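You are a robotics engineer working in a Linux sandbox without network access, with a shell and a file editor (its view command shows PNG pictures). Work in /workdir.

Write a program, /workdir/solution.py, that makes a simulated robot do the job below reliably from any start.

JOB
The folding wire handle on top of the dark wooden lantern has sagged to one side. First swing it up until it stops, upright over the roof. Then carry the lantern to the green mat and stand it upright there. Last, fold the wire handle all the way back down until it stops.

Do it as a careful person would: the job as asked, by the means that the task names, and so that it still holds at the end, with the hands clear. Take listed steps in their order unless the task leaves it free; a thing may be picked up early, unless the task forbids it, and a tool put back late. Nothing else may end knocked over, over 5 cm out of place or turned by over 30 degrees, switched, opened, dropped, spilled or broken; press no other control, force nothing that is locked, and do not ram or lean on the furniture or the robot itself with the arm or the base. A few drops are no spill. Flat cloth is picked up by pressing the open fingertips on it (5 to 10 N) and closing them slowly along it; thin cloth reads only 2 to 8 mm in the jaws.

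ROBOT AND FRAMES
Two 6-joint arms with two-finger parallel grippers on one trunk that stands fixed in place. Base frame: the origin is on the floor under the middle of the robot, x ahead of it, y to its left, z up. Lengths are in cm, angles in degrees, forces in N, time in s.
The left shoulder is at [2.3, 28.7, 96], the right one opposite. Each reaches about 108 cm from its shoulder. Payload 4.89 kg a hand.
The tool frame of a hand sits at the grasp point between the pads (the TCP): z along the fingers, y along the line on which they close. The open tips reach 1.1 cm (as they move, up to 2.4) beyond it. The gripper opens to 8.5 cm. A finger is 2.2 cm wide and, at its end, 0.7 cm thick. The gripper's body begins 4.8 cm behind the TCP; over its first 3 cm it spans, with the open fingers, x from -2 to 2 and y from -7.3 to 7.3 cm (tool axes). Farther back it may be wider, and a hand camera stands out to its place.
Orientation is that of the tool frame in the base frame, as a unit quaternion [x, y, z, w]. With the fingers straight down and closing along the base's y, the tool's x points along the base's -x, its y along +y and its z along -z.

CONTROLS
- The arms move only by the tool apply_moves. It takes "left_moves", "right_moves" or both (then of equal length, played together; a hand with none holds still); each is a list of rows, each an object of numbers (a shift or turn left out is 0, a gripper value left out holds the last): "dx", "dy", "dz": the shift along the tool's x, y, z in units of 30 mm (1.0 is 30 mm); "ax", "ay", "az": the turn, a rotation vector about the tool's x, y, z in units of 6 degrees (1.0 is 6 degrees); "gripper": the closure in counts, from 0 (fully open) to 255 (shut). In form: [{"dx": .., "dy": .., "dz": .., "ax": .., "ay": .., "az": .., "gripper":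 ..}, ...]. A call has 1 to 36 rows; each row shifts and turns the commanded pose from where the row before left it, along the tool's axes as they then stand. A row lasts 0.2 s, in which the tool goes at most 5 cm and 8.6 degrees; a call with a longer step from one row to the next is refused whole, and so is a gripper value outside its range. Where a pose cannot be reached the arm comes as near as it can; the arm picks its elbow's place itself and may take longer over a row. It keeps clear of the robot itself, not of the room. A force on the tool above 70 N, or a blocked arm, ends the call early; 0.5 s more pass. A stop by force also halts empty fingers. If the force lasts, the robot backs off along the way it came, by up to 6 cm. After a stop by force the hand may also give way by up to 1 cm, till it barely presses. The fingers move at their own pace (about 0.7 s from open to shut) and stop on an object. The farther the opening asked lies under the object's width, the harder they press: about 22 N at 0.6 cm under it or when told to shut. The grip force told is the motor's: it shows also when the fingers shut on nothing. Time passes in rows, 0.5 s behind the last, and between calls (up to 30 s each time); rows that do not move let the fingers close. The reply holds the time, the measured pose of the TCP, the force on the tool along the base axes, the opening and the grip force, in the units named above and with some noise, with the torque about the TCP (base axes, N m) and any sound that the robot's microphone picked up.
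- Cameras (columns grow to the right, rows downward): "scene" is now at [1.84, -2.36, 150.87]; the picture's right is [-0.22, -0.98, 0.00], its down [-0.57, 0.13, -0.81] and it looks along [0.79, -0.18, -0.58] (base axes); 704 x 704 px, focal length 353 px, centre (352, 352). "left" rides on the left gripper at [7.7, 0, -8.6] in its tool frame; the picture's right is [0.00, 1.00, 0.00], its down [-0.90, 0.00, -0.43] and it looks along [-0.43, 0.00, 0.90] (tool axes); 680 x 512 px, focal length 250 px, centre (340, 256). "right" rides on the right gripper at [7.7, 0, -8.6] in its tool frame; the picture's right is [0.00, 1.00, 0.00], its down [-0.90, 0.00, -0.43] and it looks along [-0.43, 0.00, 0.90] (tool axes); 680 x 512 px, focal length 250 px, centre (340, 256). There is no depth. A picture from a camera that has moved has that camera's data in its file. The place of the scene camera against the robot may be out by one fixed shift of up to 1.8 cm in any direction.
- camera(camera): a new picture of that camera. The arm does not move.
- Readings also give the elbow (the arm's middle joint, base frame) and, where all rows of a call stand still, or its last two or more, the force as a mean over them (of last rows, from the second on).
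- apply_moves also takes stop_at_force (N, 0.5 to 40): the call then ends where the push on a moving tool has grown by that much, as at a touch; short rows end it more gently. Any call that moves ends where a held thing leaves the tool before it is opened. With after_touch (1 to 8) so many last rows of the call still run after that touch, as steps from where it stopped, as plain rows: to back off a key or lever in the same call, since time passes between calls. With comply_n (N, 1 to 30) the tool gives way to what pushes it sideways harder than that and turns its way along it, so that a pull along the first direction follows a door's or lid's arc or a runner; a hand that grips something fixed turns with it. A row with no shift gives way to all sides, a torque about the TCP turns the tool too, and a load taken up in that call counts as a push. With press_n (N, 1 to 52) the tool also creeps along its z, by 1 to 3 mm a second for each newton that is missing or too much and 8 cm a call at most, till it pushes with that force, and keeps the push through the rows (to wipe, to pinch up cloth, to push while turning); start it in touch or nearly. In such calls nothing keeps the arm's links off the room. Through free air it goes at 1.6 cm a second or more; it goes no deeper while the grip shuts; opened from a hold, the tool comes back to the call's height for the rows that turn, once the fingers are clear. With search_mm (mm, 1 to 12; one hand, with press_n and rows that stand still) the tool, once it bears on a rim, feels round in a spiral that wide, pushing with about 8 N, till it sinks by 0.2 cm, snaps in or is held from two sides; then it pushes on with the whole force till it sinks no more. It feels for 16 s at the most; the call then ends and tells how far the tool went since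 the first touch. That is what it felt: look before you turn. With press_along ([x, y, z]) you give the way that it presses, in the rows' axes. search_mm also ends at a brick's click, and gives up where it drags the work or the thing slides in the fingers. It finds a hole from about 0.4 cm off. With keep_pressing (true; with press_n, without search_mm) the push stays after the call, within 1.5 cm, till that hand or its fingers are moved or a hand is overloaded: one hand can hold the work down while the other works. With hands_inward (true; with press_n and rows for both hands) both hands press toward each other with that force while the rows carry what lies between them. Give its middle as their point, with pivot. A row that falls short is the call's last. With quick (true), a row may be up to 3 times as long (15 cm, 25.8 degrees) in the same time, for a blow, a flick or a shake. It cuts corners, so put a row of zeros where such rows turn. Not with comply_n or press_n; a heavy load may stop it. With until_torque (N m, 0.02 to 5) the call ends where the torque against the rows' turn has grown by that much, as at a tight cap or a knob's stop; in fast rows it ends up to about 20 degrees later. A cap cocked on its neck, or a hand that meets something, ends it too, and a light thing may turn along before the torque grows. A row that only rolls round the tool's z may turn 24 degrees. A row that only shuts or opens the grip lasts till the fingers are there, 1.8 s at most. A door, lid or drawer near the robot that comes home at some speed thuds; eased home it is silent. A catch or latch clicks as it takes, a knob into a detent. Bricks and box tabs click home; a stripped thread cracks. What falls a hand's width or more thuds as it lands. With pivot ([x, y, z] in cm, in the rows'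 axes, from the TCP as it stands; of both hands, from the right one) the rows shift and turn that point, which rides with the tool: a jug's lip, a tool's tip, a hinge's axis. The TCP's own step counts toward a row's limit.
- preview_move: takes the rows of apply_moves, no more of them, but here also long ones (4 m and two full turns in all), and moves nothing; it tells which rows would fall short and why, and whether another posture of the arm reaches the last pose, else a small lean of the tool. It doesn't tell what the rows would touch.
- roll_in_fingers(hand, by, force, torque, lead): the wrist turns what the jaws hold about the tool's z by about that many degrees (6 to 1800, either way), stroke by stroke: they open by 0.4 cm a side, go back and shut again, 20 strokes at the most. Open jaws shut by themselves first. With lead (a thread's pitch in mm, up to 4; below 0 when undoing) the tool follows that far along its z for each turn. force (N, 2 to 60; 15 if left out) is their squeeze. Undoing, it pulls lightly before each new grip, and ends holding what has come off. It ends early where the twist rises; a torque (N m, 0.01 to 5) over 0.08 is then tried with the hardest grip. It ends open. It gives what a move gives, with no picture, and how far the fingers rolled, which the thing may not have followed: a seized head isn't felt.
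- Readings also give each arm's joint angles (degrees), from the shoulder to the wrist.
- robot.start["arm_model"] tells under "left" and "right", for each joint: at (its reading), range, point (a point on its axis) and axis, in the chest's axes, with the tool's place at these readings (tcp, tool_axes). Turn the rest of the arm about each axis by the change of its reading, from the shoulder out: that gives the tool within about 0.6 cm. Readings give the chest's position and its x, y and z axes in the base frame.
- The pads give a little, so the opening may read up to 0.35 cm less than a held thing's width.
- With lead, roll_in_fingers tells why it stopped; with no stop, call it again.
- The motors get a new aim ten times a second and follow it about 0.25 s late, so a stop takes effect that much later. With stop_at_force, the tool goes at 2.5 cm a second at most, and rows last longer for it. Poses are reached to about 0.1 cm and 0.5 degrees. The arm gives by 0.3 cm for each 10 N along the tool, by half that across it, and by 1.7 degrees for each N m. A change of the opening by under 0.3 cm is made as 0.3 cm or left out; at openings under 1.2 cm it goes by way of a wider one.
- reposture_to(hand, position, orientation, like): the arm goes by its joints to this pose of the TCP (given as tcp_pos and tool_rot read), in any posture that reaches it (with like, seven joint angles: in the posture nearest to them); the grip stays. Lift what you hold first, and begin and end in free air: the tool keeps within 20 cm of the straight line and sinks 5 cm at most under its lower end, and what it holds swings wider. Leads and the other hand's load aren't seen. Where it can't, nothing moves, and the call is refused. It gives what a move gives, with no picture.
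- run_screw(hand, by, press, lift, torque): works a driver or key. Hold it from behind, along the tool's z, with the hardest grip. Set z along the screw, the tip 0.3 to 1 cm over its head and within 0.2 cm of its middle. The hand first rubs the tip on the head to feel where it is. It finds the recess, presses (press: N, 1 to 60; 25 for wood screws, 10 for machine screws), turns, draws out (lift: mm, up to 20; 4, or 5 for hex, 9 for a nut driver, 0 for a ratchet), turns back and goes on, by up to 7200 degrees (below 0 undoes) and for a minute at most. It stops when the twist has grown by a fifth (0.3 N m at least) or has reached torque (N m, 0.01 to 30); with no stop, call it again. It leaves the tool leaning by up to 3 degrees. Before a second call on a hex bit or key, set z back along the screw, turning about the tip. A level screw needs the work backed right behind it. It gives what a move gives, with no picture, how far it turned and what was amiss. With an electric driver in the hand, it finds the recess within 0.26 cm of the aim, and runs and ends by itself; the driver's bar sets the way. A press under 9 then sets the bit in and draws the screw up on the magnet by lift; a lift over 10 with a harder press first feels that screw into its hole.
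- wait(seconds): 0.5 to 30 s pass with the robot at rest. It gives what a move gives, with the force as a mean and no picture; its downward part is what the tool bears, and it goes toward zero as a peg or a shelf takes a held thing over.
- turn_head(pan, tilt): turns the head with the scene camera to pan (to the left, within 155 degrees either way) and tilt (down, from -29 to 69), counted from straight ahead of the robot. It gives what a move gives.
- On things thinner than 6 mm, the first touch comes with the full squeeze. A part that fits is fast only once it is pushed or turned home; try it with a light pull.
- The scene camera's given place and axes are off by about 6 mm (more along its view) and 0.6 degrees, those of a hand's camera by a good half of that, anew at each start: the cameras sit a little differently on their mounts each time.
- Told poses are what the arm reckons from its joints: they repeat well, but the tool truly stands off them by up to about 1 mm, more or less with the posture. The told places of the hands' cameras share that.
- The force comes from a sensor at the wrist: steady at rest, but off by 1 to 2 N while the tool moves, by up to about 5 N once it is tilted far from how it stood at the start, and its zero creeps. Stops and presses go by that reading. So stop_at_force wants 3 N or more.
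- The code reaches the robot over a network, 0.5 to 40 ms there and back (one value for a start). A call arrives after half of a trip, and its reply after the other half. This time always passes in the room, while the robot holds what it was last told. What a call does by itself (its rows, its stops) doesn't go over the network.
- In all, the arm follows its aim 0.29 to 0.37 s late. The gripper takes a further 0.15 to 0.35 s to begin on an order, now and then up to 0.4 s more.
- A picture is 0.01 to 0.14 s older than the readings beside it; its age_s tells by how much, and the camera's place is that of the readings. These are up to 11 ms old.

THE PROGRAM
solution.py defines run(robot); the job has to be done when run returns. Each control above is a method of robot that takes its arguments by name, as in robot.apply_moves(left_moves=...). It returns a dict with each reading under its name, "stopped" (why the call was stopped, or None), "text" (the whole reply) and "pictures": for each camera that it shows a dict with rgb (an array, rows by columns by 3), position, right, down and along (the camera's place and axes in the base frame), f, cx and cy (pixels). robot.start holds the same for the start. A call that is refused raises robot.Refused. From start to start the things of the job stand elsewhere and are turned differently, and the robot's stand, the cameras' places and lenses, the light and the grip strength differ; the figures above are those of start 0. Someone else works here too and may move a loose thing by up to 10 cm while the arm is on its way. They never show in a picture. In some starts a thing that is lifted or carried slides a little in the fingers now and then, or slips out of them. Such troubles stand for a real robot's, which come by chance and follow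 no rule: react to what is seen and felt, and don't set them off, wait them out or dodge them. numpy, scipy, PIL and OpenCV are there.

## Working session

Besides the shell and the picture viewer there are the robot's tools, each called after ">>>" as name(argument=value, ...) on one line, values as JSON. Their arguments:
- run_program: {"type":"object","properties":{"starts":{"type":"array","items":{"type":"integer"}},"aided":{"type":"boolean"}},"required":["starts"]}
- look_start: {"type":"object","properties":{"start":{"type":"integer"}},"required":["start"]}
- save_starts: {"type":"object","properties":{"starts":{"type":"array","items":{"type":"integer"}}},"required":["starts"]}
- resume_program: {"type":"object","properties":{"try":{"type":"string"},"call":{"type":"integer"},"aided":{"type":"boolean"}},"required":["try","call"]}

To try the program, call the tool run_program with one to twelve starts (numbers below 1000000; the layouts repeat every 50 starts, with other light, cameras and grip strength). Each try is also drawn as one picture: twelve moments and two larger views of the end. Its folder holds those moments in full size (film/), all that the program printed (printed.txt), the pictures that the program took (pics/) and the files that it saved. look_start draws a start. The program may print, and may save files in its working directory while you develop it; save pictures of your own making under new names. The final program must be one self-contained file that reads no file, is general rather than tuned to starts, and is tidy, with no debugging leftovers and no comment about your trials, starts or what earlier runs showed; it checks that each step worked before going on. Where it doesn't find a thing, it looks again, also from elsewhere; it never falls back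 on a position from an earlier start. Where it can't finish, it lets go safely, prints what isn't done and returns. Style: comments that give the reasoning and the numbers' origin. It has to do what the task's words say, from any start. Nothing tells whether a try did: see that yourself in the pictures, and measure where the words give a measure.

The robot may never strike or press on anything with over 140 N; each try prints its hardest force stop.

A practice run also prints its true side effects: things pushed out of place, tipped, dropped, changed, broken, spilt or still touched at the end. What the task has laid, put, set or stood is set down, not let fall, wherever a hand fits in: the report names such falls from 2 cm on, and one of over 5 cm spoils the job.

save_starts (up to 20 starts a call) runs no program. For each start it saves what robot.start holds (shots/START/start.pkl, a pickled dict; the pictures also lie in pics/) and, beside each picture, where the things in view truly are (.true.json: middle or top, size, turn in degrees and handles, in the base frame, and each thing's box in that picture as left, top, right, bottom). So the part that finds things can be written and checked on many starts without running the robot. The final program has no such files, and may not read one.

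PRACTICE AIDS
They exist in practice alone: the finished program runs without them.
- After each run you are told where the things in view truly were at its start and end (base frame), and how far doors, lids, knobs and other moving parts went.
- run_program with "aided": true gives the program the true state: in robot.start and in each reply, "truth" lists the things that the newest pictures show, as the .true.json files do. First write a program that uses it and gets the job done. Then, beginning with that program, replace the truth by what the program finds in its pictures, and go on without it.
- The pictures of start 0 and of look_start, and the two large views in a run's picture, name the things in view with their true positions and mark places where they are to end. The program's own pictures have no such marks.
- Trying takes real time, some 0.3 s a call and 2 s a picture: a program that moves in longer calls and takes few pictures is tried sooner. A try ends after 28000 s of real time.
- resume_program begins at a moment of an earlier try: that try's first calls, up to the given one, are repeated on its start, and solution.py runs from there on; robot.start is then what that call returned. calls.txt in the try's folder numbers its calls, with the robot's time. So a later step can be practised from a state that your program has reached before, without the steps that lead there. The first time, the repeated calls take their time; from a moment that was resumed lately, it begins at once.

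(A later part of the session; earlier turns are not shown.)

```bash
cd /workdir && ls && wc -l src/*.py && cat build.sh && cat src/10_head.py src/20_see.py
```

```text
avg.py
build.sh
cal.pkl
cal2.pkl
core.py
dev.py
fits.pkl
o1.txt
o2.txt
old
pics
plantest.py
plantest2.py
runs
shots
solution.py
src
start0
summ.py
t1.py
t10.py
t11.py
t12.py
t13.py
t14.py
t15.py
t16.py
t17.py
t18.py
t2.py
t3.py
t4.py
t5.py
t6.py
t7.py
t8.py
t9.py
util.py
   67 src/10_head.py
  247 src/20_see.py
  142 src/30_arm.py
  127 src/40_plan.py
  225 src/50_job.py
   43 src/90_dev.py
  851 total
#!/bin/bash
cd /workdir
cat src/10_head.py src/20_see.py src/30_arm.py src/40_plan.py src/50_job.py > core.py
if [ "$1" = final ]; then grep -v '# DEV$' core.py > solution.py; else cat core.py src/90_dev.py > solution.py; fi
python3 -c "import solution"; wc -l solution.py
"""Swing the lantern's wire handle up, carry the lantern to the green mat, fold the handle down.

The lantern and the mat are found by laying their outlines over the edges in the pictures.
The handle is always pinched at the top of its bow. After each action the hand lets go and
looks again, and an action that hasn't worked is repeated from what is then seen.
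Lengths are in cm, angles in degrees, forces in N, and places in the base frame.
"""
from copy import copy
from dataclasses import dataclass, replace

import cv2
import numpy as np
from scipy.interpolate import CubicSpline
from scipy.spatial.transform import Rotation

UP = np.array([0.0, 0.0, 1.0])
TABLE_Z = 75.0  # A dining table. The search begins here; the lantern then gives the true height.

# The things' sizes, measured from pictures of them. The lantern's are taken from the middle of
# the handle's hinge, with y along the roof's longer side.
HINGE_HEIGHT = 18.1
BOXES = np.array([[(-6.45, -7.15, -0.9), (6.45, 7.95, -0.65)],  # eaves
                  [(-4.75, -4.75, -17.5), (4.75, 4.75, -0.9)],  # frame
                  [(-6.25, -6.25, -18.1), (6.25, 6.25, -17.5)]])  # foot
CAP_RADIUS, CAP_RIM_Z, CAP_TOP_Z = 2.8, 2.8, 3.1
BODY_YAW = -11.3  # The hinge sits askew on the roof.
HANDLE_LENGTH = 12.27
HALF_BOW = np.array([(5.55, 0), (5.7, 3), (5.7, 6), (5.5, 8), (5.0, 9.6), (3.7, 10.95),
                     (2, 11.88), (0, HANDLE_LENGTH)])  # (y, z) along the upright wire
FOLDED = 88.0  # from upright to where the handle rests
WEIGHT = 6.4  # the lantern's, by the wrist sensor
MAT_SIZE = np.array([29.0, 21.5, 0.6])


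class GiveUp(Exception):
    """The job can't be carried on."""


@dataclass(frozen=True)
class Pose:
    """Where a level thing is: the middle of the mat's top, or of the lantern's hinge.

    The hinge runs along the pose's y; angle is the handle's, from upright towards x.
    """
    pos: np.ndarray
    yaw: float
    angle: float = 0.0

    @property
    def axes(self):
        return turn('z', self.yaw)


def unit(v):
    return v / np.linalg.norm(v, axis=-1, keepdims=True)


def turn(axis, degrees):
    """Rotation matrices about the axis 'x', 'y' or 'z', one for each angle."""
    angles = np.asarray(degrees, float)
    matrices = Rotation.from_euler(axis, angles.reshape(-1, 1), degrees=True).as_matrix()
    return matrices.reshape(angles.shape + (3, 3))


def grid(*values):
    """Every combination of the values, one to a row."""
    return np.stack(np.meshgrid(*values, indexing='ij'), -1).reshape(-1, len(values))


# ------------------------------------------------------------------------------------ shapes
# A shape takes a pose and a camera's place. It gives points on the lines that the camera
# should see, and the lines' directions there.

def line_points(lines, spacing):
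    """Evenly spaced points on the lines (start, end), and the direction at each."""
    points, directions = [], []
    for start, end in np.array(lines, float):
        count = int(np.linalg.norm(end - start) / spacing)
        points += [start + (end - start) * (k + 0.5) / count for k in range(count)]
        directions += [unit(end - start)] * count
    return np.array(points), np.array(directions)


def box_edges(low, high):
    """Rows of (point, direction, one face's normal, the other's) along a box's 12 edges."""
    rows = []
    for along, b, c in (np.roll(np.eye(3), k, 0) for k in range(3)):
        for one, other in ((b, c), (b, -c), (-b, c), (-b, -c)):
            ends = [(low + high + (one + other + end) * (high - low)) / 2 for end in (-along, along)]
            rows += [(point, along, one, other) for point in line_points([ends], 1)[0]]
    return np.array(rows)


def bow_points():
    """Points along the upright handle, about 0.8 cm apart."""
    knots = np.vstack([HALF_BOW, HALF_BOW[-2::-1] * (-1, 1)])
    run = np.r_[0, np.cumsum(np.linalg.norm(np.diff(knots, axis=0), axis=1))]
    return np.insert(CubicSpline(run, knots)(np.linspace(0, run[-1], 41)), 0, 0, axis=1)


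BOX_EDGES = np.concatenate([box_edges(*box) for box in BOXES])
RING = turn('z', np.arange(0, 360, 15))
RIM_POINTS, RIM_DIRECTIONS = CAP_RIM_Z * UP + CAP_RADIUS * RING[..., 0], RING[..., 1]
BOW = bow_points()


def body_shape(lantern, eye):
    axes = turn('z', lantern.yaw + BODY_YAW)
    points, directions, one, other = BOX_EDGES.transpose(1, 0, 2)
    sight = (eye - lantern.pos) @ axes - points
    # Dark wood hardly shows against itself, so only the boxes' silhouettes count: edges with
    # one face towards the camera and one away, and no box in the line of sight.
    keep = (sight * one).sum(1) * (sight * other).sum(1) < 0
    points, directions, sight = points[keep], directions[keep], sight[keep]
    crossings = (BOXES[:, :, None] - points) / np.where(abs(sight) < 1e-6, 1e-6, sight)
    enter, leave = crossings.min(1).max(-1), crossings.max(1).min(-1)
    keep = ~(leave > np.maximum(enter, 0) + 1e-4).any(0)
    return (np.vstack([points[keep], RIM_POINTS]) @ axes.T + lantern.pos,
            np.vstack([directions[keep], RIM_DIRECTIONS]) @ axes.T)


def handle_shape(lantern, _eye):
    points = BOW @ (lantern.axes @ turn('y', lantern.angle)).T + lantern.pos
    return points, unit(np.gradient(points, axis=0))


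MAT_CORNERS = np.array([(1, 1, 0), (-1, 1, 0), (-1, -1, 0), (1, -1, 0)]) * MAT_SIZE / 2
MAT_POINTS, MAT_DIRECTIONS = line_points(list(zip(MAT_CORNERS, np.roll(MAT_CORNERS, 1, 0))), 1)


def mat_shape(mat, _eye):
    return MAT_POINTS @ mat.axes.T + mat.pos, MAT_DIRECTIONS @ mat.axes.T


# ------------------------------------------------------------------------------------ seeing

DEGREES_PER_CM = 6.0  # the turn that moves a corner of the roof by 1 cm
FOUND = 0.38  # A shape scores 0.5 to 1 on its own thing, and up to 0.3 on clutter.


class View:
    """A picture with its camera and its edges."""

    def __init__(self, picture):
        self.rgb, self.f = picture['rgb'], picture['f']
        self.eye = np.array(picture['position'], float)
        self.axes = np.array([picture['right'], picture['down'], picture['along']], float).T
        self.centre = np.array([picture['cx'], picture['cy']]) - 0.5
        self.clear = np.ones(self.rgb.shape[:2], np.float32)
        # Gradients of the logarithm don't depend on the light. They are scaled by their
        # surroundings, so that a faint edge counts nearly as much as a glaring one; the two
        # added constants keep the grain down. Their angles are doubled, so that dark on light
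        # and light on dark are alike, and clutter cancels out.
        light = cv2.GaussianBlur(np.log(self.rgb.astype(np.float32) + 15), (0, 0), 0.7)
        gx, gy = (cv2.Sobel(light, -1, *order, scale=1 / 8) for order in ((1, 0), (0, 1)))
        xx, yy, xy = (gx * gx).mean(2), (gy * gy).mean(2), (gx * gy).mean(2)
        around = np.sqrt(cv2.GaussianBlur(xx + yy, (0, 0), 2.5)) + 0.02
        self.edges = np.dstack([xx - yy, 2 * xy]) / (np.sqrt(xx + yy + 1e-9) * around)[..., None]
        self.blurred = {}

    def pixels(self, points):
        local = (points - self.eye) @ self.axes
        depth = np.maximum(local[..., 2:], 1)
        return (self.centre + self.f * local[..., :2] / depth).astype(np.float32)

    def sample(self, image, points):
        return cv2.remap(image, self.pixels(points), None, cv2.INTER_LINEAR)

    def only(self, mask):
        """This view with no edges outside the mask."""
        view = copy(self)
        view.edges, view.blurred = self.edges * mask[..., None], {}
        return view

    def hidden_by(self, points):
        """This view without the part that a thing with these corners hides."""
        hull = cv2.convexHull(self.pixels(points).astype(np.int32))
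        clear = cv2.fillConvexPoly(self.clear.copy(), hull, 0)
        view = self.only(clear)
        view.clear = clear
        return view

    def match(self, points, directions, shifts, slack):
        """For each shift of the lines, how well edges run along them within slack: up to 1."""
        blur = max(1.0, round(2 * slack * self.f / np.linalg.norm(points.mean(0) - self.eye)) / 2)
        if blur not in self.blurred:
            gain = np.float32(np.hypot(blur, 1.2) / 1.56)  # keeps the peak of a 1.2 px edge
            self.blurred[blur] = np.dstack([gain * cv2.GaussianBlur(self.edges, (0, 0), blur),
                                            self.clear])
        du, dv = (self.pixels(points + 0.1 * directions) - self.pixels(points)).T
        length = np.hypot(du, dv) + 1e-6
        wanted = np.stack([dv * dv - du * du, -2 * du * dv, 0 * du], -1) / length[:, None]
        found = self.sample(self.blurred[blur], points + shifts[:, None])
        # Up to half of the lines may be out of sight without loss.
        seen = np.maximum(found[..., 2] @ length, 0.5 * length.sum())
        return found.reshape(len(shifts), -1) @ wanted.ravel() / seen


def best_of(fits):
    return max(fits, key=lambda fit: fit[0])


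def best_shift(views, shape, pose, shifts, slack):
    """The score and the pose after that one of the shifts which suits the views best."""
    scores = np.mean([view.match(*shape(pose, view.eye), shifts, slack) for view in views], 0)
    return scores.max(), replace(pose, pos=pose.pos + shifts[scores.argmax()])


def polish(views, shape, pose, free_height=False):
    """The score and the pose of the best fit within about 3 cm and 7 degrees of pose.

    The height stays as it is or, if free, within 0.6 cm of it.
    """
    for step, count, with_height in ((0.35, 8, False), (0.15, 3, free_height), (0.05, 3, free_height)):
        steps = step * np.arange(-count, count + 1)
        shifts = grid(steps, steps, steps if with_height else [0])
        yaws = pose.yaw + DEGREES_PER_CM * step * np.arange(-2, 3)
        score, pose = best_of(best_shift(views, shape, replace(pose, yaw=yaw), shifts, step / 2)
                              for yaw in yaws)
    return score, pose


def polish_lantern(views, lantern):
    """As polish, within 3 cm of the height.

    At a wrong height two or three sides of the roof still fit, and only the finest stage tells
    that from the whole roof; so each height is taken through to the end.
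    """
    return best_of(polish(views, body_shape, replace(lantern, pos=lantern.pos + rise * UP), True)
                   for rise in np.arange(-3, 3.1, 0.5))


def search(views, shape, middles, step, count):
    """Rough poses that differ from each other, from the 12 cm squares round the middles.

    Both things look nearly the same after half a turn, so half a turn is searched.
    """
    steps = np.arange(-6 + step / 2, 6, step)
    shifts = grid(steps, steps, [0])
    fits = [best_shift(views, shape, Pose(middle, yaw), shifts, step / 2)
            for middle in middles for yaw in np.arange(0, 180, DEGREES_PER_CM * step)]
    poses = []
    for _, pose in sorted(fits, key=lambda fit: -fit[0]):
        if len(poses) < count and all(np.linalg.norm(pose.pos - other.pos) > 3
                                      or 20 < abs(pose.yaw - other.yaw) < 160 for other in poses):
            poses.append(pose)
    return poses


NEARBY = grid((-12, 0, 12), (-12, 0, 12), [0])  # covers a rough place and a move of 10 cm


def fit_lantern(views, near):
    """The lantern with its handle's angle; None unless all the close views agree on it."""
    _, lantern = best_of(
        polish(views, body_shape, replace(rough, yaw=rough.yaw + half_turn), free_height=True)
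        for rough in search(views, body_shape, near + NEARBY, 1, 3) for half_turn in (0, 180))
    _, lantern = polish_lantern(views, lantern)

    def scores(shape, pose):
        # A camera's turn on its mount (0.35 degrees) leaves each view 0.1 cm off the mean.
        play = grid(*[(-0.1, 0, 0.1)] * 3)
        return [best_shift([view], shape, pose, play, 0.05)[0] for view in views]

    handles = [replace(lantern, angle=angle) for angle in np.arange(-FOLDED, FOLDED + 1)]
    score, lantern = best_of((np.mean(scores(handle_shape, pose)), pose) for pose in handles)
    fit_lantern.info = score, *scores(body_shape, lantern)  # DEV
    return lantern if min(score, *scores(body_shape, lantern)) > FOUND else None


def track_lantern(view, expected):
    """The lantern's pose near the expected one, in a view from just above it; or None."""
    score, lantern = polish_lantern([view], expected)
    track_lantern.info = score, lantern  # DEV
    return lantern if score > FOUND else None


def lantern_places(view, height):
    """The lantern's two likeliest places in a far view, of all that the arms reach."""
    middles = grid(np.arange(60, 109, 12), np.arange(-48, 49, 12), [height])
    fits = [polish([view], body_shape, rough) for rough in search([view], body_shape, middles, 1, 8)]
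    lantern_places.info = sorted(fits, key=lambda fit: -fit[0])  # DEV
    return [pose.pos for _, pose in sorted(fits, key=lambda fit: -fit[0])[:2]]


def green_mask(view):
    """Wood has less green than red and the mat a third more, which leaves room for a colour cast."""
    red, green, blue = cv2.split(cv2.blur(view.rgb, (3, 3)))
    return (green > 1.1 * np.maximum(red, blue) + 4).astype(np.uint8)


def mat_places(view, height):
    """The middles of the green patches on the table that cover a tenth of the mat or more."""
    xs, ys = np.arange(50, 115), np.arange(-65, 66)
    table = grid(xs, ys, [height]).reshape(len(xs), len(ys), 3)
    count, labels = cv2.connectedComponents(view.sample(green_mask(view), table))
    patches = [table[labels == label] for label in range(1, count)]
    return [patch.mean(0) for patch in patches if len(patch) > MAT_SIZE[0] * MAT_SIZE[1] / 10]


def fit_mat(views, height, lantern):
    """The mat, of which the lantern may hide a part; None if the views don't show it."""
    corners = np.vstack([grid(*(box + [[-0.5], [0.5]]).T) for box in BOXES])
    corners = corners @ turn('z', lantern.yaw + BODY_YAW).T + lantern.pos
    views = [view.hidden_by(corners).only(cv2.dilate(green_mask(view), np.ones((9, 9))))
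             for view in views if mat_places(view, height)]
    if not views:
        return None
    middles = [place + shift for view in views for place in mat_places(view, height)
               for shift in grid((-6, 6), (-6, 6), [0])]
    score, mat = best_of(polish(views, mat_shape, rough)
                         for rough in search(views, mat_shape, middles, 0.75, 3))
    fit_mat.info = score, 1, 1, 0  # DEV
    return mat if score > FOUND else None
```

```bash
cd /workdir && cat src/30_arm.py src/40_plan.py
```

```text
# ---------------------------------------------------------------------------------- the arms

OPEN, AJAR, SHUT = 0, 165, 255  # Ajar is 3 cm, so a finger fits between the eaves and the bow.
HAND_CAMERA = np.array([7.7, 0, -8.6])

# A hand camera sits up to 1 cm off its told place. The open fingers, whose place is known, show
# by how much. This is one finger's silhouette from that camera, in the tool frame.
FINGER = np.array([(1.0, 5.05, -2.4), (1.0, 5.0, 1.1), (1.0, 4.25, 1.1), (-1.1, 4.25, 1.15),
                   (-1.1, 4.3, -2.4)])
FINGER_POINTS, FINGER_DIRECTIONS = line_points(
    [line for finger in (FINGER, FINGER * (1, -1, 1)) for line in zip(finger, finger[1:])], 0.2)
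MOUNT_ERRORS = grid(np.arange(-12, 13), np.arange(-12, 13), np.arange(-20, 21)) / 10


class Arm:
    """One arm: its geometry (from the robot's arm model), readings, camera and moves."""

    def __init__(self, robot, side):
        self.robot, self.side, self.reply = robot, side, robot.start
        model = robot.start['arm_model'][side]
        points, axes, tcp = (np.array(model[key]) for key in ('point', 'axis', 'tcp'))
        # The first joint turns the upright plane in which the next three bend the arm. The wrist
        # stands a step to the side of that plane, at the end of a short link across the hand.
        across = axes[1]
        wrist = points[5] + axes[5] * ((tcp - points[5]) @ axes[5])
        self.shoulder = points[0] + robot.start['chest position']
        self.length = np.linalg.norm(np.cross(points[[3, 4]] - points[[1, 3]], across), axis=1).sum()
        self.side_step = (wrist - points[0]) @ across
        self.wrist_link = abs((wrist - points[4]) @ axes[5])
        self.hand_link = np.linalg.norm(tcp - wrist)
        self.empty_force = np.zeros(3)
        self.mount_scores = -0.01 * (MOUNT_ERRORS ** 2).sum(1)  # Small errors win a tie.
        self.view_of(robot.start)

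    def read(self, name):
        return self.reply[f'{self.side}_{name}']

    @property
    def pos(self):
        return np.array(self.read('tcp_pos'))

    @property
    def rot(self):
        return Rotation.from_quat(self.read('tool_rot')).as_matrix()

    def holds_wire(self):
        """The curved wire reads 0.3 to 0.7 cm in the jaws, and nothing reads 0."""
        return 0.12 < self.read('grip_width') < 1.0

    def feel(self):
        """The force of what the hand holds. The sensor is steady only at rest."""
        self.follow([], self.rot, rest=3)
        return np.array(self.read('mean force')) - self.empty_force

    def view_of(self, reply):
        """The hand camera's view in a reply: from its true place, and without the hand in it."""
        view, rot, half = View(reply['pictures'][self.side]), self.rot, self.read('grip_width') / 2
        if half > 4.2:
            self.mount_scores += view.match(self.pos + FINGER_POINTS @ rot.T,
                                            FINGER_DIRECTIONS @ rot.T, MOUNT_ERRORS @ rot.T, 0.07)
        view.eye -= rot @ MOUNT_ERRORS[self.mount_scores.argmax()]
        side = np.array([(1.5, half + 1.1, 2.6), (2.2, half + 4, -3), (2.2, 8, -6), (-2, 8, -8)])
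        return view.hidden_by(self.pos + np.vstack([side, side * (1, -1, 1)]) @ rot.T)

    def look(self):
        return self.view_of(self.robot.camera(camera=self.side))

    def wrist(self, pos, along):
        """The forearm's end (from the shoulder), the link's direction and the plane's normal."""
        centre = pos - self.hand_link * along - self.shoulder
        radius = np.hypot(centre[..., 0], centre[..., 1])
        heading = np.arctan2(centre[..., 1], centre[..., 0]) - np.arcsin(self.side_step / radius)
        across = np.stack([-np.sin(heading), np.cos(heading), 0 * heading], -1)
        link = unit(np.cross(along, across))
        return centre - self.wrist_link * link - self.side_step * across, link, across

    def roll(self, pos, rot):
        """The last joint's angle at these tool poses."""
        link = self.wrist(pos, rot[..., 2])[1]
        return np.degrees(np.arctan2((rot[..., 1] * link).sum(-1), -(rot[..., 0] * link).sum(-1)))

    def orientation(self, pos, along, roll):
        """The tool's axes with the fingers along a direction and the last joint at roll."""
        x = -self.wrist(pos, along)[1]
        return np.stack([x, np.cross(along, x), along], -1) @ turn('z', roll)

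    def spare_reach(self, pos, rot):
        """How much farther the arm could stretch at these tool poses; -inf at awkward ones.

        Awkward is within 30 degrees of the wrist's dead point, near the end of the last joint's
        range (170 degrees), or with the elbow folded tight.
        """
        end, _, across = self.wrist(pos, rot[..., 2])
        stretch = np.linalg.norm(end, axis=-1)
        easy = (abs((rot[..., 2] * across).sum(-1)) < 0.87) & (abs(self.roll(pos, rot)) < 165)
        return np.where(easy & (stretch > 30), self.length - stretch, -np.inf)

    def follow(self, positions, rotations, grip=None, rest=1, **options):
        """Go through the tool poses, a row each, and rest some rows. Tells if the tool got there."""
        rows, pos, rot = [], self.pos, self.rot
        for to_pos, to_rot in zip(positions, np.broadcast_to(rotations, (len(positions), 3, 3))):
            shift = rot.T @ (to_pos - pos) / 3  # Rows count in 3 cm and 6 degrees.
            spin = Rotation.from_matrix(rot.T @ to_rot).as_rotvec(degrees=True) / 6
            rows.append(dict(zip(('dx', 'dy', 'dz', 'ax', 'ay', 'az'), map(float, (*shift, *spin)))))
            pos, rot = to_pos, to_rot
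        rows += [{'dx': 0.0} for _ in range(rest)]
        if grip is not None:
            rows[0]['gripper'] = grip
        for first in range(0, len(rows), 36):
            moves = {f'{self.side}_moves': rows[first:first + 36]}
            self.reply = self.robot.apply_moves(**moves, **options)
            if self.reply['stopped']:
                return False
        return np.linalg.norm(self.pos - pos) < 0.8

    def shift_to(self, pos, step, **options):
        """Go straight to pos without turning, by no more than step in a row."""
        count = int(np.linalg.norm(pos - self.pos) / step) + 1
        return self.follow(np.linspace(self.pos, pos, count + 1)[1:], self.rot, **options)

    def travel(self, pos, rot, grip=None):
        """Go straight to a pose through free air, rolling the way that the last joint allows."""
        positions = np.linspace(self.pos, pos, 1001)
        along = unit(np.linspace(self.rot[:, 2], rot[:, 2], 1001))
        rolls = np.linspace(self.roll(self.pos, self.rot), self.roll(pos, rot), 1001)
        rotations = self.orientation(positions, along, rolls)
        spins = Rotation.from_matrix(rotations[:-1].transpose(0, 2, 1) @ rotations[1:]).magnitude()
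        # 3.5 cm and 7 degrees a row keep under the limits of 5 cm and 8.6 degrees.
        count = int(max(np.linalg.norm(pos - self.pos) / 3.5, 1000 * np.degrees(spins.max()) / 7)) + 1
        chosen = np.linspace(0, 1000, count + 1).round().astype(int)[1:]
        return self.follow(positions[chosen], rotations[chosen], grip)

    def set_grip(self, grip):
        self.follow([], self.rot, grip, rest=5)  # The fingers begin up to 0.75 s late.

    def park(self):
        """Wait before the shoulder, out of the other arm's way, with the camera on the table."""
        pos = self.shoulder + (46, 0, 28)
        if np.linalg.norm(self.pos - pos) > 1:
            self.travel(pos, self.orientation(pos, turn('y', -30) @ -UP, 0), OPEN)


# ---------------------------------------------------------------------------------- planning

# Spheres (x, y, z, radius) in the tool frame that cover the fingers ajar, the hand and its camera.
HAND = np.array(
    [(x, side * y, z, radius) for side in (-1, 1) for x in (-0.7, 0.7) for y, z, radius in
     ((1.85, 1.9, 0.55), (2.4, -1, 0.9), (4, -2.7, 0.9), (5, -4.9, 0.9), (5.9, -7, 0.9), (4, -8, 1.3))]
    + [(0, 0, -7.5, 3.2), (0, 0, -11, 4.2), (0, 0, -14, 4.2), (0, 0, -18, 4.5), (0, 0, -24, 6),
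       (7.7, 0, -9.5, 2.8), (5, 0, -11, 2)])
BACK_OFF = 7.0  # The hand comes and goes straight along its fingers for this far.

# How far the TCP goes past the wire. The shut pads run from 1.3 cm behind it to 2.4 beyond:
# a swing takes the wire in their middle, a carry deeper, to leave it room to slide.
SWING_DEPTH, CARRY_DEPTH = -0.5, 0.3

# The grips to choose from. The fingers lean about the hinge's direction and skew across it,
# which the far places need, and the camera is on either side.
LEANS = np.arange(-60, 61, 5.0)
GRIPS = np.meshgrid(LEANS, np.arange(-60, 61, 5.0), (0.0, 180.0), indexing='ij')

LIFT = 1.9  # over the mat: clear of it when hanging askew, yet only a short way to fall
STRIDE = 4.0  # between looks at the load; a foot that caught would tilt it 8 degrees at most


def grip_pose(lantern, angle, lean, skew, flip, depth):
    """The tool's poses with the top of the bow between the pads, for the handle at angle."""
    down = np.array([[0.0, 1, 0], [1, 0, 0], [0, 0, -1]])
    rot = lantern.axes @ turn('y', lean) @ turn('x', skew) @ down @ turn('z', flip)
    top = lantern.pos + HANDLE_LENGTH * (lantern.axes @ turn('y', angle))[..., 2]
    return top + depth * rot[..., 2], rot


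def clearance(lantern, angle, pos, rot):
    """The hand's least distance from the roof, the cap, the handle's legs and the table's things."""
    centres = pos[..., None, :] + HAND[:, :3] @ np.swapaxes(rot, -1, -2)
    centres = (centres - lantern.pos) @ lantern.axes
    x, y, z = np.moveaxis(centres @ turn('z', BODY_YAW), -1, 0)
    beyond = np.stack([abs(x), abs(y), z], -1) - BOXES[0, 1] - 0.25
    roof = np.linalg.norm(np.maximum(beyond, 0), axis=-1)
    cap = np.hypot(np.maximum(np.hypot(x, y) - CAP_RADIUS, 0), np.maximum(z - CAP_TOP_Z, 0))
    wire = BOW[abs(BOW[:, 1]) > 2.5] @ turn('y', angle).T
    legs = np.linalg.norm(centres[..., None, :] - wire, axis=-1).min(-1)
    legs[..., HAND[:, 2] > -2] = np.inf  # The pads belong there.
    tableware = z + HINGE_HEIGHT - 13  # Jars and glasses are up to 13 cm tall.
    return (np.min([roof, cap, legs, tableware], 0) - HAND[:, 3]).min(-1)


def grip_costs(arm, lantern, angle, depth, with_approach):
    """How poor each of the GRIPS is; infinite with under 0.7 cm of reach or of room to spare.

    The best is upright, in the middle of the last joint's range, and has 5 cm of reach and
    2.5 cm of room left. Each term is 1 at what is just about tolerable.
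    """
    pos, rot = grip_pose(lantern, angle, *GRIPS, depth)
    stations = [pos - back * rot[..., 2] for back in ((0, 2.5, BACK_OFF) if with_approach else (0,))]
    reach = np.min([arm.spare_reach(station, rot) for station in stations], 0)
    room = np.min([clearance(lantern, angle, station, rot) for station in stations], 0)
    costs = ((GRIPS[0] / 50) ** 2 + (GRIPS[1] / 40) ** 2 + (arm.roll(pos, rot) / 150) ** 2
             + np.clip((5 - reach) / 2.5, 0, 9) ** 2 + np.maximum(2.5 - room, 0) ** 2)
    return np.where((reach > 0.7) & (room > 0.7), costs, np.inf)


def plan_swing(arms, lantern, goal):
    """The arm and the tool's poses that guide the handle to the angle goal.

    The round wire turns between the pads, so the lean at either end is free to choose.
    """
    angles, index = np.linspace(lantern.angle, goal, 5), np.arange(len(LEANS))
    ways = np.linspace(index[:, None], index[None, :], len(angles)).round().astype(int)
    turn_in_pads = goal - lantern.angle - (LEANS[None, :] - LEANS[:, None])
    costs = np.mean([[grip_costs(arm, lantern, angle, SWING_DEPTH, angle in (angles[0], goal))[way]
                      for angle, way in zip(angles, ways)] for arm in arms], 1)
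    costs += (turn_in_pads[..., None, None] / 120) ** 2
    if np.isinf(costs.min()):
        raise GiveUp('neither hand reaches the handle')
    arm, first, last, j, k = np.unravel_index(costs.argmin(), costs.shape)
    plan_swing.info = (arms[arm].side, LEANS[first], LEANS[last], GRIPS[1][0, j, k], GRIPS[2][0, j, k], costs.min())  # DEV
    count = int(abs(goal - lantern.angle) / 4) + 3
    return arms[arm], *grip_pose(lantern, np.linspace(lantern.angle, goal, count),
                                 np.linspace(LEANS[first], LEANS[last], count),
                                 GRIPS[1][0, j, k], GRIPS[2][0, j, k], SWING_DEPTH)


def strides(corners):
    """Points along the corners' path, no more than a stride apart, without its start."""
    return [point for start, end in zip(corners, corners[1:]) for point in
            np.linspace(start, end, int(np.ceil(np.linalg.norm(end - start) / STRIDE)) + 1)[1:]]


def plan_carry(arms, lantern, mat):
    """The arm, its grip's pose, and the hinge's way through the air to the mat.

    Where neither arm reaches all of it, the way ends in front of the robot's middle, which both
    reach. It draws in towards the robot first, since the table is laid farther back.
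    """
    above_mat = mat.pos + (HINGE_HEIGHT + LIFT) * UP
    lifted = np.r_[lantern.pos[:2], above_mat[2]]
    for end in (above_mat, above_mat * (1, 0, 1)):
        inward = max(lifted[0] - end[0], 0)
        bend = lifted + (-inward, np.clip(end[1] - lifted[1], -inward, inward), 0)
        costs = np.max([[grip_costs(arm, replace(lantern, pos=pos), 0, CARRY_DEPTH, True)
                         for pos in (lantern.pos, lifted, bend, end)] for arm in arms], 1)
        if np.isfinite(costs.min()):
            arm, *grip = np.unravel_index(costs.argmin(), costs.shape)
            lean, skew, flip = (values[tuple(grip)] for values in GRIPS)
            plan_carry.info = (arms[arm].side, lean, skew, flip, costs.min(), end)  # DEV
            pos, rot = grip_pose(lantern, lantern.angle, lean, skew, flip, CARRY_DEPTH)
            return arms[arm], pos, rot, [lifted] + strides([lifted, bend, end])
    raise GiveUp('neither hand can carry the lantern from where it stands')


def plan_view(arm, target, bearing, slope, distance):
    """A tool pose whose camera looks down on target by slope, from bearing off the arm's line.

    Where the arm doesn't reach it, the view is made flatter, straighter and farther; or None.
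    """
    out = target - arm.shoulder
    heading = np.degrees(np.arctan2(out[1], out[0]))
    for side, dip, far in np.linspace((bearing, slope, distance), (0, 40, distance + 15), 11):
        # The camera looks 25 degrees off the fingers; this puts the target 15 more from them.
        rot = turn('z', heading + side) @ turn('y', 100 + dip)
        sight = turn('z', heading + side) @ turn('y', dip)[:, 0]
        pos = target - far * sight - rot @ HAND_CAMERA
        if arm.spare_reach(pos, rot) > 1.5:
            return pos, rot
    return None
```

```bash
cd /workdir && cat src/50_job.py src/90_dev.py
```

```text
# ----------------------------------------------------------------------------------- the job

# Pairs of close views (bearing, slope, distance). Two sides give depth and never both see the
# bow edge on; all keep the hand some 10 cm above an upright handle.
VIEW_PAIRS = (((25, 45, 36), (-25, 60, 33)), ((-40, 42, 40), (10, 70, 36)))
ANGLE_SLACK = 4.0  # twice what the views may be out on the handle's angle
PLACE_SLACK = 3.0  # off the mat's middle; the foot has 4.5 cm to its nearer edges
MAX_SLIDE = 1.3  # half of the pad that lies below the wire in a carry
TOUCH = 4.0  # twice the sensor's error on the move
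ATTEMPTS = 8


class Job:
    """The job's steps, and what was last seen of the lantern and the mat."""

    def __init__(self, robot):
        self.robot = robot
        self.arms = [Arm(robot, 'left'), Arm(robot, 'right')]
        self.table_z = TABLE_Z
        self.lantern = self.mat = self.sagged_towards = None

    def other(self, arm):
        return self.arms[1 - self.arms.index(arm)]

    def places(self, last, places_in, height):
        """Where to look for a thing: where it last was, then where the turning head sees it."""
        if last is not None:
            yield np.r_[last.pos[:2], height]
        for pan in (0, 25, -25):
            for arm in self.arms:
                arm.park()
            self.robot.turn_head(pan=pan, tilt=38)  # onto the table, an arm's length ahead
            picture = self.robot.camera(camera='scene')['pictures']['scene']
            yield from places_in(View(picture), height)

    def find(self, name, places, fit):
        """Look closely at one place after another. Gives the thing's pose and the views."""
        for near in places:
            target = np.r_[near[:2], self.table_z + HINGE_HEIGHT]
            arm = self.arms[np.argmin([np.linalg.norm(arm.shoulder - target) for arm in self.arms])]
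            self.other(arm).park()
            for pair in VIEW_PAIRS:
                poses = [plan_view(arm, target, *view) for view in pair]
                views = [arm.look() for pose in poses if pose and arm.travel(*pose, OPEN)]
                found = fit(views, near) if len(views) == len(pair) else None
                if found is not None:
                    return found, views
        raise GiveUp(f'the {name} is not to be seen')

    def observe(self):
        """Find the lantern and the mat anew: either may have been moved."""
        height = self.table_z + HINGE_HEIGHT + MAT_SIZE[2] / 2  # near enough on or off the mat
        places = self.places(self.lantern, lantern_places, height)
        self.lantern, views = self.find('standing lantern', places, fit_lantern)
        if self.mat is None:
            self.table_z = self.lantern.pos[2] - HINGE_HEIGHT
            self.sagged_towards = np.copysign(1, self.lantern.angle) * self.lantern.axes[:, 0]
        mat_z = self.table_z + MAT_SIZE[2]

        def fit(views, _near=None):
            return fit_mat(views, mat_z, self.lantern)

        places = self.places(self.mat, mat_places, mat_z)
        self.mat = fit(views) or self.find('green mat', places, fit)[0]

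    def on_mat(self):
        return np.linalg.norm((self.lantern.pos - self.mat.pos)[:2]) < PLACE_SLACK

    def overhead(self, arm, pos, rot):
        """A place over pos, drawn in till the arm reaches it, from which the hand may travel."""
        pos = np.r_[pos[:2], max(pos[2], self.lantern.pos[2] + HANDLE_LENGTH + BACK_OFF)]
        places = pos + np.arange(25)[:, None] * unit((arm.shoulder - pos) * (1, 1, 0))
        return places[np.argmax([arm.spare_reach(place, rot) > 1 for place in places])]

    def take_handle(self, arm, pos, rot):
        """Pinch the wire at this tool pose, if the lantern is still there. Tells if it holds."""
        self.other(arm).park()
        before = pos - BACK_OFF * rot[:, 2]
        if not (arm.travel(self.overhead(arm, before, rot), rot, AJAR) and arm.travel(before, rot)):
            return False
        seen = track_lantern(arm.look(), self.lantern)
        # The fingers have 1.3 cm of room on either side of the wire.
        if (seen is None or np.linalg.norm(seen.pos - self.lantern.pos) > 1
                or abs(seen.yaw - self.lantern.yaw) > ANGLE_SLACK):
            arm.travel(self.overhead(arm, before, rot), rot)
            return False
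        if arm.shift_to(pos, 1, stop_at_force=TOUCH):
            arm.empty_force += arm.feel()  # The sensor's zero depends on how the hand is turned.
            arm.set_grip(SHUT)
        if not arm.holds_wire():
            self.let_go(arm)
        return arm.holds_wire()

    def let_go(self, arm):
        arm.set_grip(AJAR)
        arm.shift_to(arm.pos - BACK_OFF * arm.rot[:, 2], 1)
        arm.travel(self.overhead(arm, arm.pos, arm.rot), arm.rot)

    def swing(self, goal):
        """Guide the handle round its hinge to the angle goal, and let it go."""
        arm, positions, rotations = plan_swing(self.arms, self.lantern, goal)
        if not self.take_handle(arm, positions[0], rotations[0]):
            return
        outward, give = unit(positions - self.lantern.pos), 0.0
        for part in np.array_split(np.arange(1, len(positions)), len(positions) // 6 + 1):
            # The hinge takes next to no force; twice the lantern's weight means that it jams.
            moved = arm.follow(positions[part] + give * outward[part], rotations[part],
                               stop_at_force=2 * WEIGHT)
            if not (moved and arm.holds_wire()):
                break
            # A radius that is slightly out drags or tips the lantern. So the arc gives way to
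            # the force along the handle, by the arm's own 0.04 cm per N, and keeps 2 N downward.
            along = outward[part[-1]]
            give += np.clip(0.04 * (arm.feel() - 2 * UP) @ along, -0.4, 0.4)
        self.let_go(arm)

    def set_down(self, arm):
        """Lower the lantern until it stands by itself, and let it go."""
        def hangs():
            return arm.holds_wire() and -arm.feel()[2] > WEIGHT / 3

        lowest = arm.pos - 3 * LIFT * UP
        if hangs():
            arm.shift_to(lowest, 0.2, stop_at_force=TOUCH)
        # After the touch the arm's spring still bears some weight: 0.2 cm for all of it.
        while arm.pos[2] > lowest[2] and hangs():
            if not arm.shift_to(arm.pos - 0.15 * UP, 0.2):
                break
        self.let_go(arm)

    def bear(self, arm, way, lantern, length):
        """Take the hanging lantern's hinge through the points of way, looking at it after each.

        Neither the opening nor the weight tells of a wire that slides down the pads, so the
        camera does: length is how far the hinge was from the TCP at first. A small slide is made
        up for. Gives the lantern's pose at the end, or None if it has to be taken anew.
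        """
        for point in way:
            # Lifting takes up its weight; any other push means that it has met something.
            limit = 2 * WEIGHT if point[2] - lantern.pos[2] > MAX_SLIDE else TOUCH
            hang = lantern.pos - arm.pos
            moved = (arm.spare_reach(point - hang, arm.rot) > 0
                     and arm.shift_to(point - hang, 0.5, stop_at_force=limit))
            self.lantern = replace(lantern, pos=arm.pos + hang)
            lantern = track_lantern(arm.look(), self.lantern) if moved and arm.holds_wire() else None
            if lantern is None or np.linalg.norm(lantern.pos - arm.pos) - length > MAX_SLIDE * -arm.rot[2, 2]:
                return None
        return lantern

    def carry(self):
        """Carry the lantern by its handle towards the mat, as far as the grip is good."""
        arm, pos, rot, way = plan_carry(self.arms, self.lantern, self.mat)
        if not self.take_handle(arm, pos, rot):
            return
        lantern = track_lantern(arm.look(), self.lantern)
        if lantern is not None:
            length = np.linalg.norm(lantern.pos - arm.pos)
            lantern = self.bear(arm, way, lantern, length)
        if lantern is not None and self.on_mat():
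            # The roof hides the mat from this hand, so the other one sees if it is still there.
            mat = fit_mat([self.other(arm).look()], self.mat_height, lantern)
            if mat is not None and np.linalg.norm(mat.pos - self.mat.pos) > PLACE_SLACK / 2:
                self.bear(arm, strides([way[-1], way[-1] + mat.pos - self.mat.pos]), lantern, length)
        self.set_down(arm)

    def repeat(self, action, is_done, trouble):
        """Act and look again until the views show that it has worked."""
        for _ in range(ATTEMPTS):
            if is_done():
                return
            action()
            self.observe()
        if not is_done():
            raise GiveUp(trouble)

    def raise_handle(self):
        # Only the hinge's friction stops the handle at the top, so the hand ends the swing there.
        self.repeat(lambda: self.swing(0), lambda: abs(self.lantern.angle) <= ANGLE_SLACK,
                    'the handle does not stay upright')

    def move_to_mat(self):
        def action():
            self.raise_handle()  # A slip may have let it sag again.
            self.carry()

        self.repeat(action, self.on_mat, 'the lantern did not get to the mat')

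    def fold_handle(self):
        def side():
            return np.copysign(1, self.sagged_towards @ self.lantern.axes[:, 0])

        def action():
            self.move_to_mat()  # It may have been pushed off again.
            # The handle sinks the last degree by itself; pressed on its stop it would tip the lantern.
            self.swing(side() * (FOLDED - 1))

        self.repeat(action,
                    lambda: self.on_mat() and side() * self.lantern.angle >= FOLDED - ANGLE_SLACK,
                    'the handle does not go all the way down')

    def clear_hands(self):
        for arm in self.arms:
            if arm.holds_wire():
                self.set_down(arm)
            arm.park()


def run(robot):
    job = Job(robot)
    steps = [(job.observe, 'find the lantern and the mat'),
             (job.raise_handle, 'swing the handle up'),
             (job.move_to_mat, 'stand the lantern on the mat'),
             (job.fold_handle, 'fold the handle down')]
    try:
        while steps:
            steps[0][0]()
            del steps[0]
    except (GiveUp, robot.Refused) as trouble:
        print(f'Stopped: {trouble}. Not done: {"; ".join(name for _, name in steps)}.')
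    try:
        job.clear_hands()
    except robot.Refused as trouble:
        print(f'The hands could not be drawn back: {trouble}.')


# ==== DEV tracing
import json
np.set_printoptions(precision=2,suppress=True,legacy='1.25')
def T(*a): print(*a,file=open('trace.txt','a'))
_S=dict(truth={},t=0,log=[],job=None,tag='')
def _tr():
    t=_S['truth']; h=t.get('lantern handle'); l=t.get('wooden lantern',{}); m=t.get('table mat',{}); c=t.get('candle stub',{})
    return '' if not h else f"| {h['pivot']} yaw {l.get('yaw',0)+11.3:.0f} a {h['now']} tilt {l.get('tilt')} mat {m.get('top',m.get('centre'))} candle {c.get('tilt')}"
def _p(p): return None if p is None else f"{p.pos} yaw {(p.yaw+180)%360-180:.1f} a {p.angle}"
class _Robot:
    def __init__(s,r): s.r=r; s.start=r.start; s.Refused=r.Refused
    def __getattr__(s,n):
        def f(**k):
            r=getattr(s.r,n)(**k); fresh={t['name']:t for t in r.get('truth',[])}; _S['truth'].update(fresh); _S['t']=r.get('time',_S['t'])
            if r.get('stopped'): T('   STOP',r['stopped'][:100],_tr())
            for line in r['text'].split('\n'):
                if 'sound' in line or 'heard' in line or 'short' in line: T('   TEXT',line[:160])
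            if n=='camera':
                _S['log'].append(dict(cam=k['camera'],tag=_S['tag'],truth={a:b for a,b in _S['truth'].items() if a in('lantern handle','wooden lantern','table mat')},fresh=list(fresh),arms={a.side:(a.pos.tolist(),a.rot.tolist(),a.read('grip_width')) for a in _S['job'].arms})); json.dump(_S['log'],open('log.json','w'))
            return r
        return f
def _wrap(owner,name,after=None,tag=None):
    f=owner[name] if isinstance(owner,dict) else getattr(owner,name)
    def g(*a,**k):
        if tag: _S['tag']=tag
        if a and isinstance(a[0],Job): _S['job']=a[0]
        g.info=None; r=f(*a,**k)
        if after: T(f"{_S['t']:.0f}",name,after(r,g.info,*a),_tr())
        return r
    owner.__setitem__(name,g) if isinstance(owner,dict) else setattr(owner,name,g)
_G=globals()
_wrap(_G,'fit_lantern',lambda r,i,*a:(_p(r),np.array(i)))
_wrap(_G,'track_lantern',lambda r,i,*a:(_p(i[1]),round(float(i[0]),2),r is not None))
_wrap(_G,'fit_mat',lambda r,i,*a:(_p(r),i and round(float(i[0]),2)))
_wrap(_G,'lantern_places',lambda r,i,*a:[(round(float(s),2),p.pos[:2]) for s,p in i[:4]])
_wrap(_G,'plan_swing',lambda r,i,*a:i); _wrap(_G,'plan_carry',lambda r,i,*a:i)
_wrap(Arm,'feel',lambda r,i,a:(r,a.read('grip_width')))
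_wrap(Job,'observe',tag='look'); _wrap(Job,'take_handle',lambda r,i,j,a,*_:(r,a.read('grip_width')),'hover')
_wrap(Job,'bear',lambda r,i,j,a,*_:(r is not None,a.read('grip_width')),'over'); _wrap(Job,'let_go',lambda *a:'')
_run=run
def run(robot): _run(_Robot(robot)); T('END',_S['t'])
```

```bash
cd /workdir && sed -i 's/self.mat_height/self.mat.pos[2]/' src/50_job.py && ./build.sh && cat plantest2.py plantest.py summ.py
```

```text
851 solution.py
from core import *
import pickle,sys
np.set_printoptions(precision=1,suppress=True,legacy='1.25')
class R: pass
r=R(); r.start=pickle.load(open('shots/0/start.pkl','rb'))
arms=[Arm(r,'left'),Arm(r,'right')]; rng=np.random.default_rng(int(sys.argv[1]))
f=lambda i:' '.join(x if isinstance(x,str) else str(np.round(x,1)) for x in i)
for s in range(70):
    L=Pose(np.r_[rng.uniform(70,106),rng.uniform(-5,36),93.1],rng.uniform(-180,180),88.); m=Pose(np.r_[rng.uniform(72,92),rng.uniform(-44,-8),75.6],0)
    out=[];flag=False
    for fn,args,k in((plan_swing,(L,0),5),(plan_carry,(replace(L,angle=0),m),4),(plan_swing,(replace(L,pos=m.pos+18.1*UP,angle=0),87),5)):
        try:
            p=fn(arms,*args); pos,rot=(p[1],p[2]) if k==4 else (p[1][0],p[2][0]); hx=((args[0].pos-pos)@rot)[0]
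            out.append(f(fn.info[:k+1])+' hx %.0f'%hx+(' relay' if k==4 and abs(fn.info[5][1])<.1 else '')); flag|=fn.info[k]>2.5 or hx<-3
        except GiveUp: out.append('NONE'); flag=True
    v=[plan_view(arms[0],L.pos,*x) is not None for p in VIEW_PAIRS for x in p]
    if flag or not all(v): print(L.pos[:2],round(L.yaw),m.pos[:2],' | '.join(out),'' if all(v) else v)
from core import *
import pickle,time,json
np.set_printoptions(precision=1,suppress=True,legacy='1.25')
class R: pass
r=R(); r.start=pickle.load(open('shots/0/start.pkl','rb'))
arms=[Arm(r,'left'),Arm(r,'right')]
for a in arms:
    p=a.shoulder+(46,0,28); rot=a.orientation(p,turn('y',-30)@-UP,0)
    print(a.shoulder,a.length,a.side_step,a.wrist_link,a.hand_link,rot[:,2],a.spare_reach(p,rot),MOUNT_ERRORS[a.mount_scores.argmax()])
for s in range(20):
    T={t['name']:t for t in json.load(open(f'shots/{s}/pics/000_scene.true.json'))['things']}
    L=Pose(np.array(T['lantern handle']['pivot']),T['wooden lantern']['yaw']+11.5,88.); m=Pose(np.array(T['table mat']['top']),0)
    t=time.time()
    f=lambda i:' '.join(x if isinstance(x,str) else str(np.round(x,1)) for x in i)
    a=plan_swing(arms,L,0) and f(plan_swing.info)
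    b=plan_carry(arms,replace(L,angle=0),m) and f(plan_carry.info)
    c=plan_swing(arms,replace(L,pos=m.pos+18.1*UP,angle=0),87) and f(plan_swing.info)
    print(s,L.pos[:2],a,'|',b,'|',c,round(time.time()-t,1))
import sys,glob,re,os,numpy as np
for d in sorted(glob.glob('runs/'+sys.argv[1]+'*'),key=lambda d:(d[:8],int(d.split('start')[1]))):
    L=open(d+'/trace.txt').read().split('\n')
    f=lambda k:[l for l in L if k in l]
    fl=[[float(x) for x in re.search(r'array\(\[(.*?)\]',l).group(1).split(',')] for l in f(' fit_lantern') if '(None' not in l]
    tr=[float(re.search(r"', (-?[\d.]+), (True|False)",l).group(1)) for l in f(' track_lantern')]
    mats=[float(m.group(1)) for l in f(' fit_mat') if (m:=re.search(r", ([\d.]+)\)",l))]
    F=[np.linalg.norm([float(x) for x in re.search(r'array\(\[(.*?)\]',l).group(1).split(',')]) for l in f(' feel')]
    seq=''
    for l in L:
        if 'plan_swing' in l: seq+='S'
        if 'plan_carry' in l: seq+='C'
        if 'take_handle (False' in l: seq+='!t'
        if 'bear (False' in l: seq+='!b'
        if 'fit_lantern (None' in l: seq+='?l'
        if 'fit_mat (None' in l: seq+='?m'
        if 'STOP' in l: seq+='#'
        if 'lantern_places' in l: seq+='h'
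    ang=[m.group(1) for l in f(' let_go') if (m:=re.search(r'\|.* a (-?[\d.]+)',l))]
    print(d[5:],seq,'wire %.2f body %.2f track %.2f mat %.2f Fmax %.0f'%(min(x[0] for x in fl),min(min(x[1:]) for x in fl),min(tr),min(mats),max(F)),' '.join(ang),open(d+'/printed.txt').read()[:200] if os.path.exists(d+'/printed.txt') else '')
```

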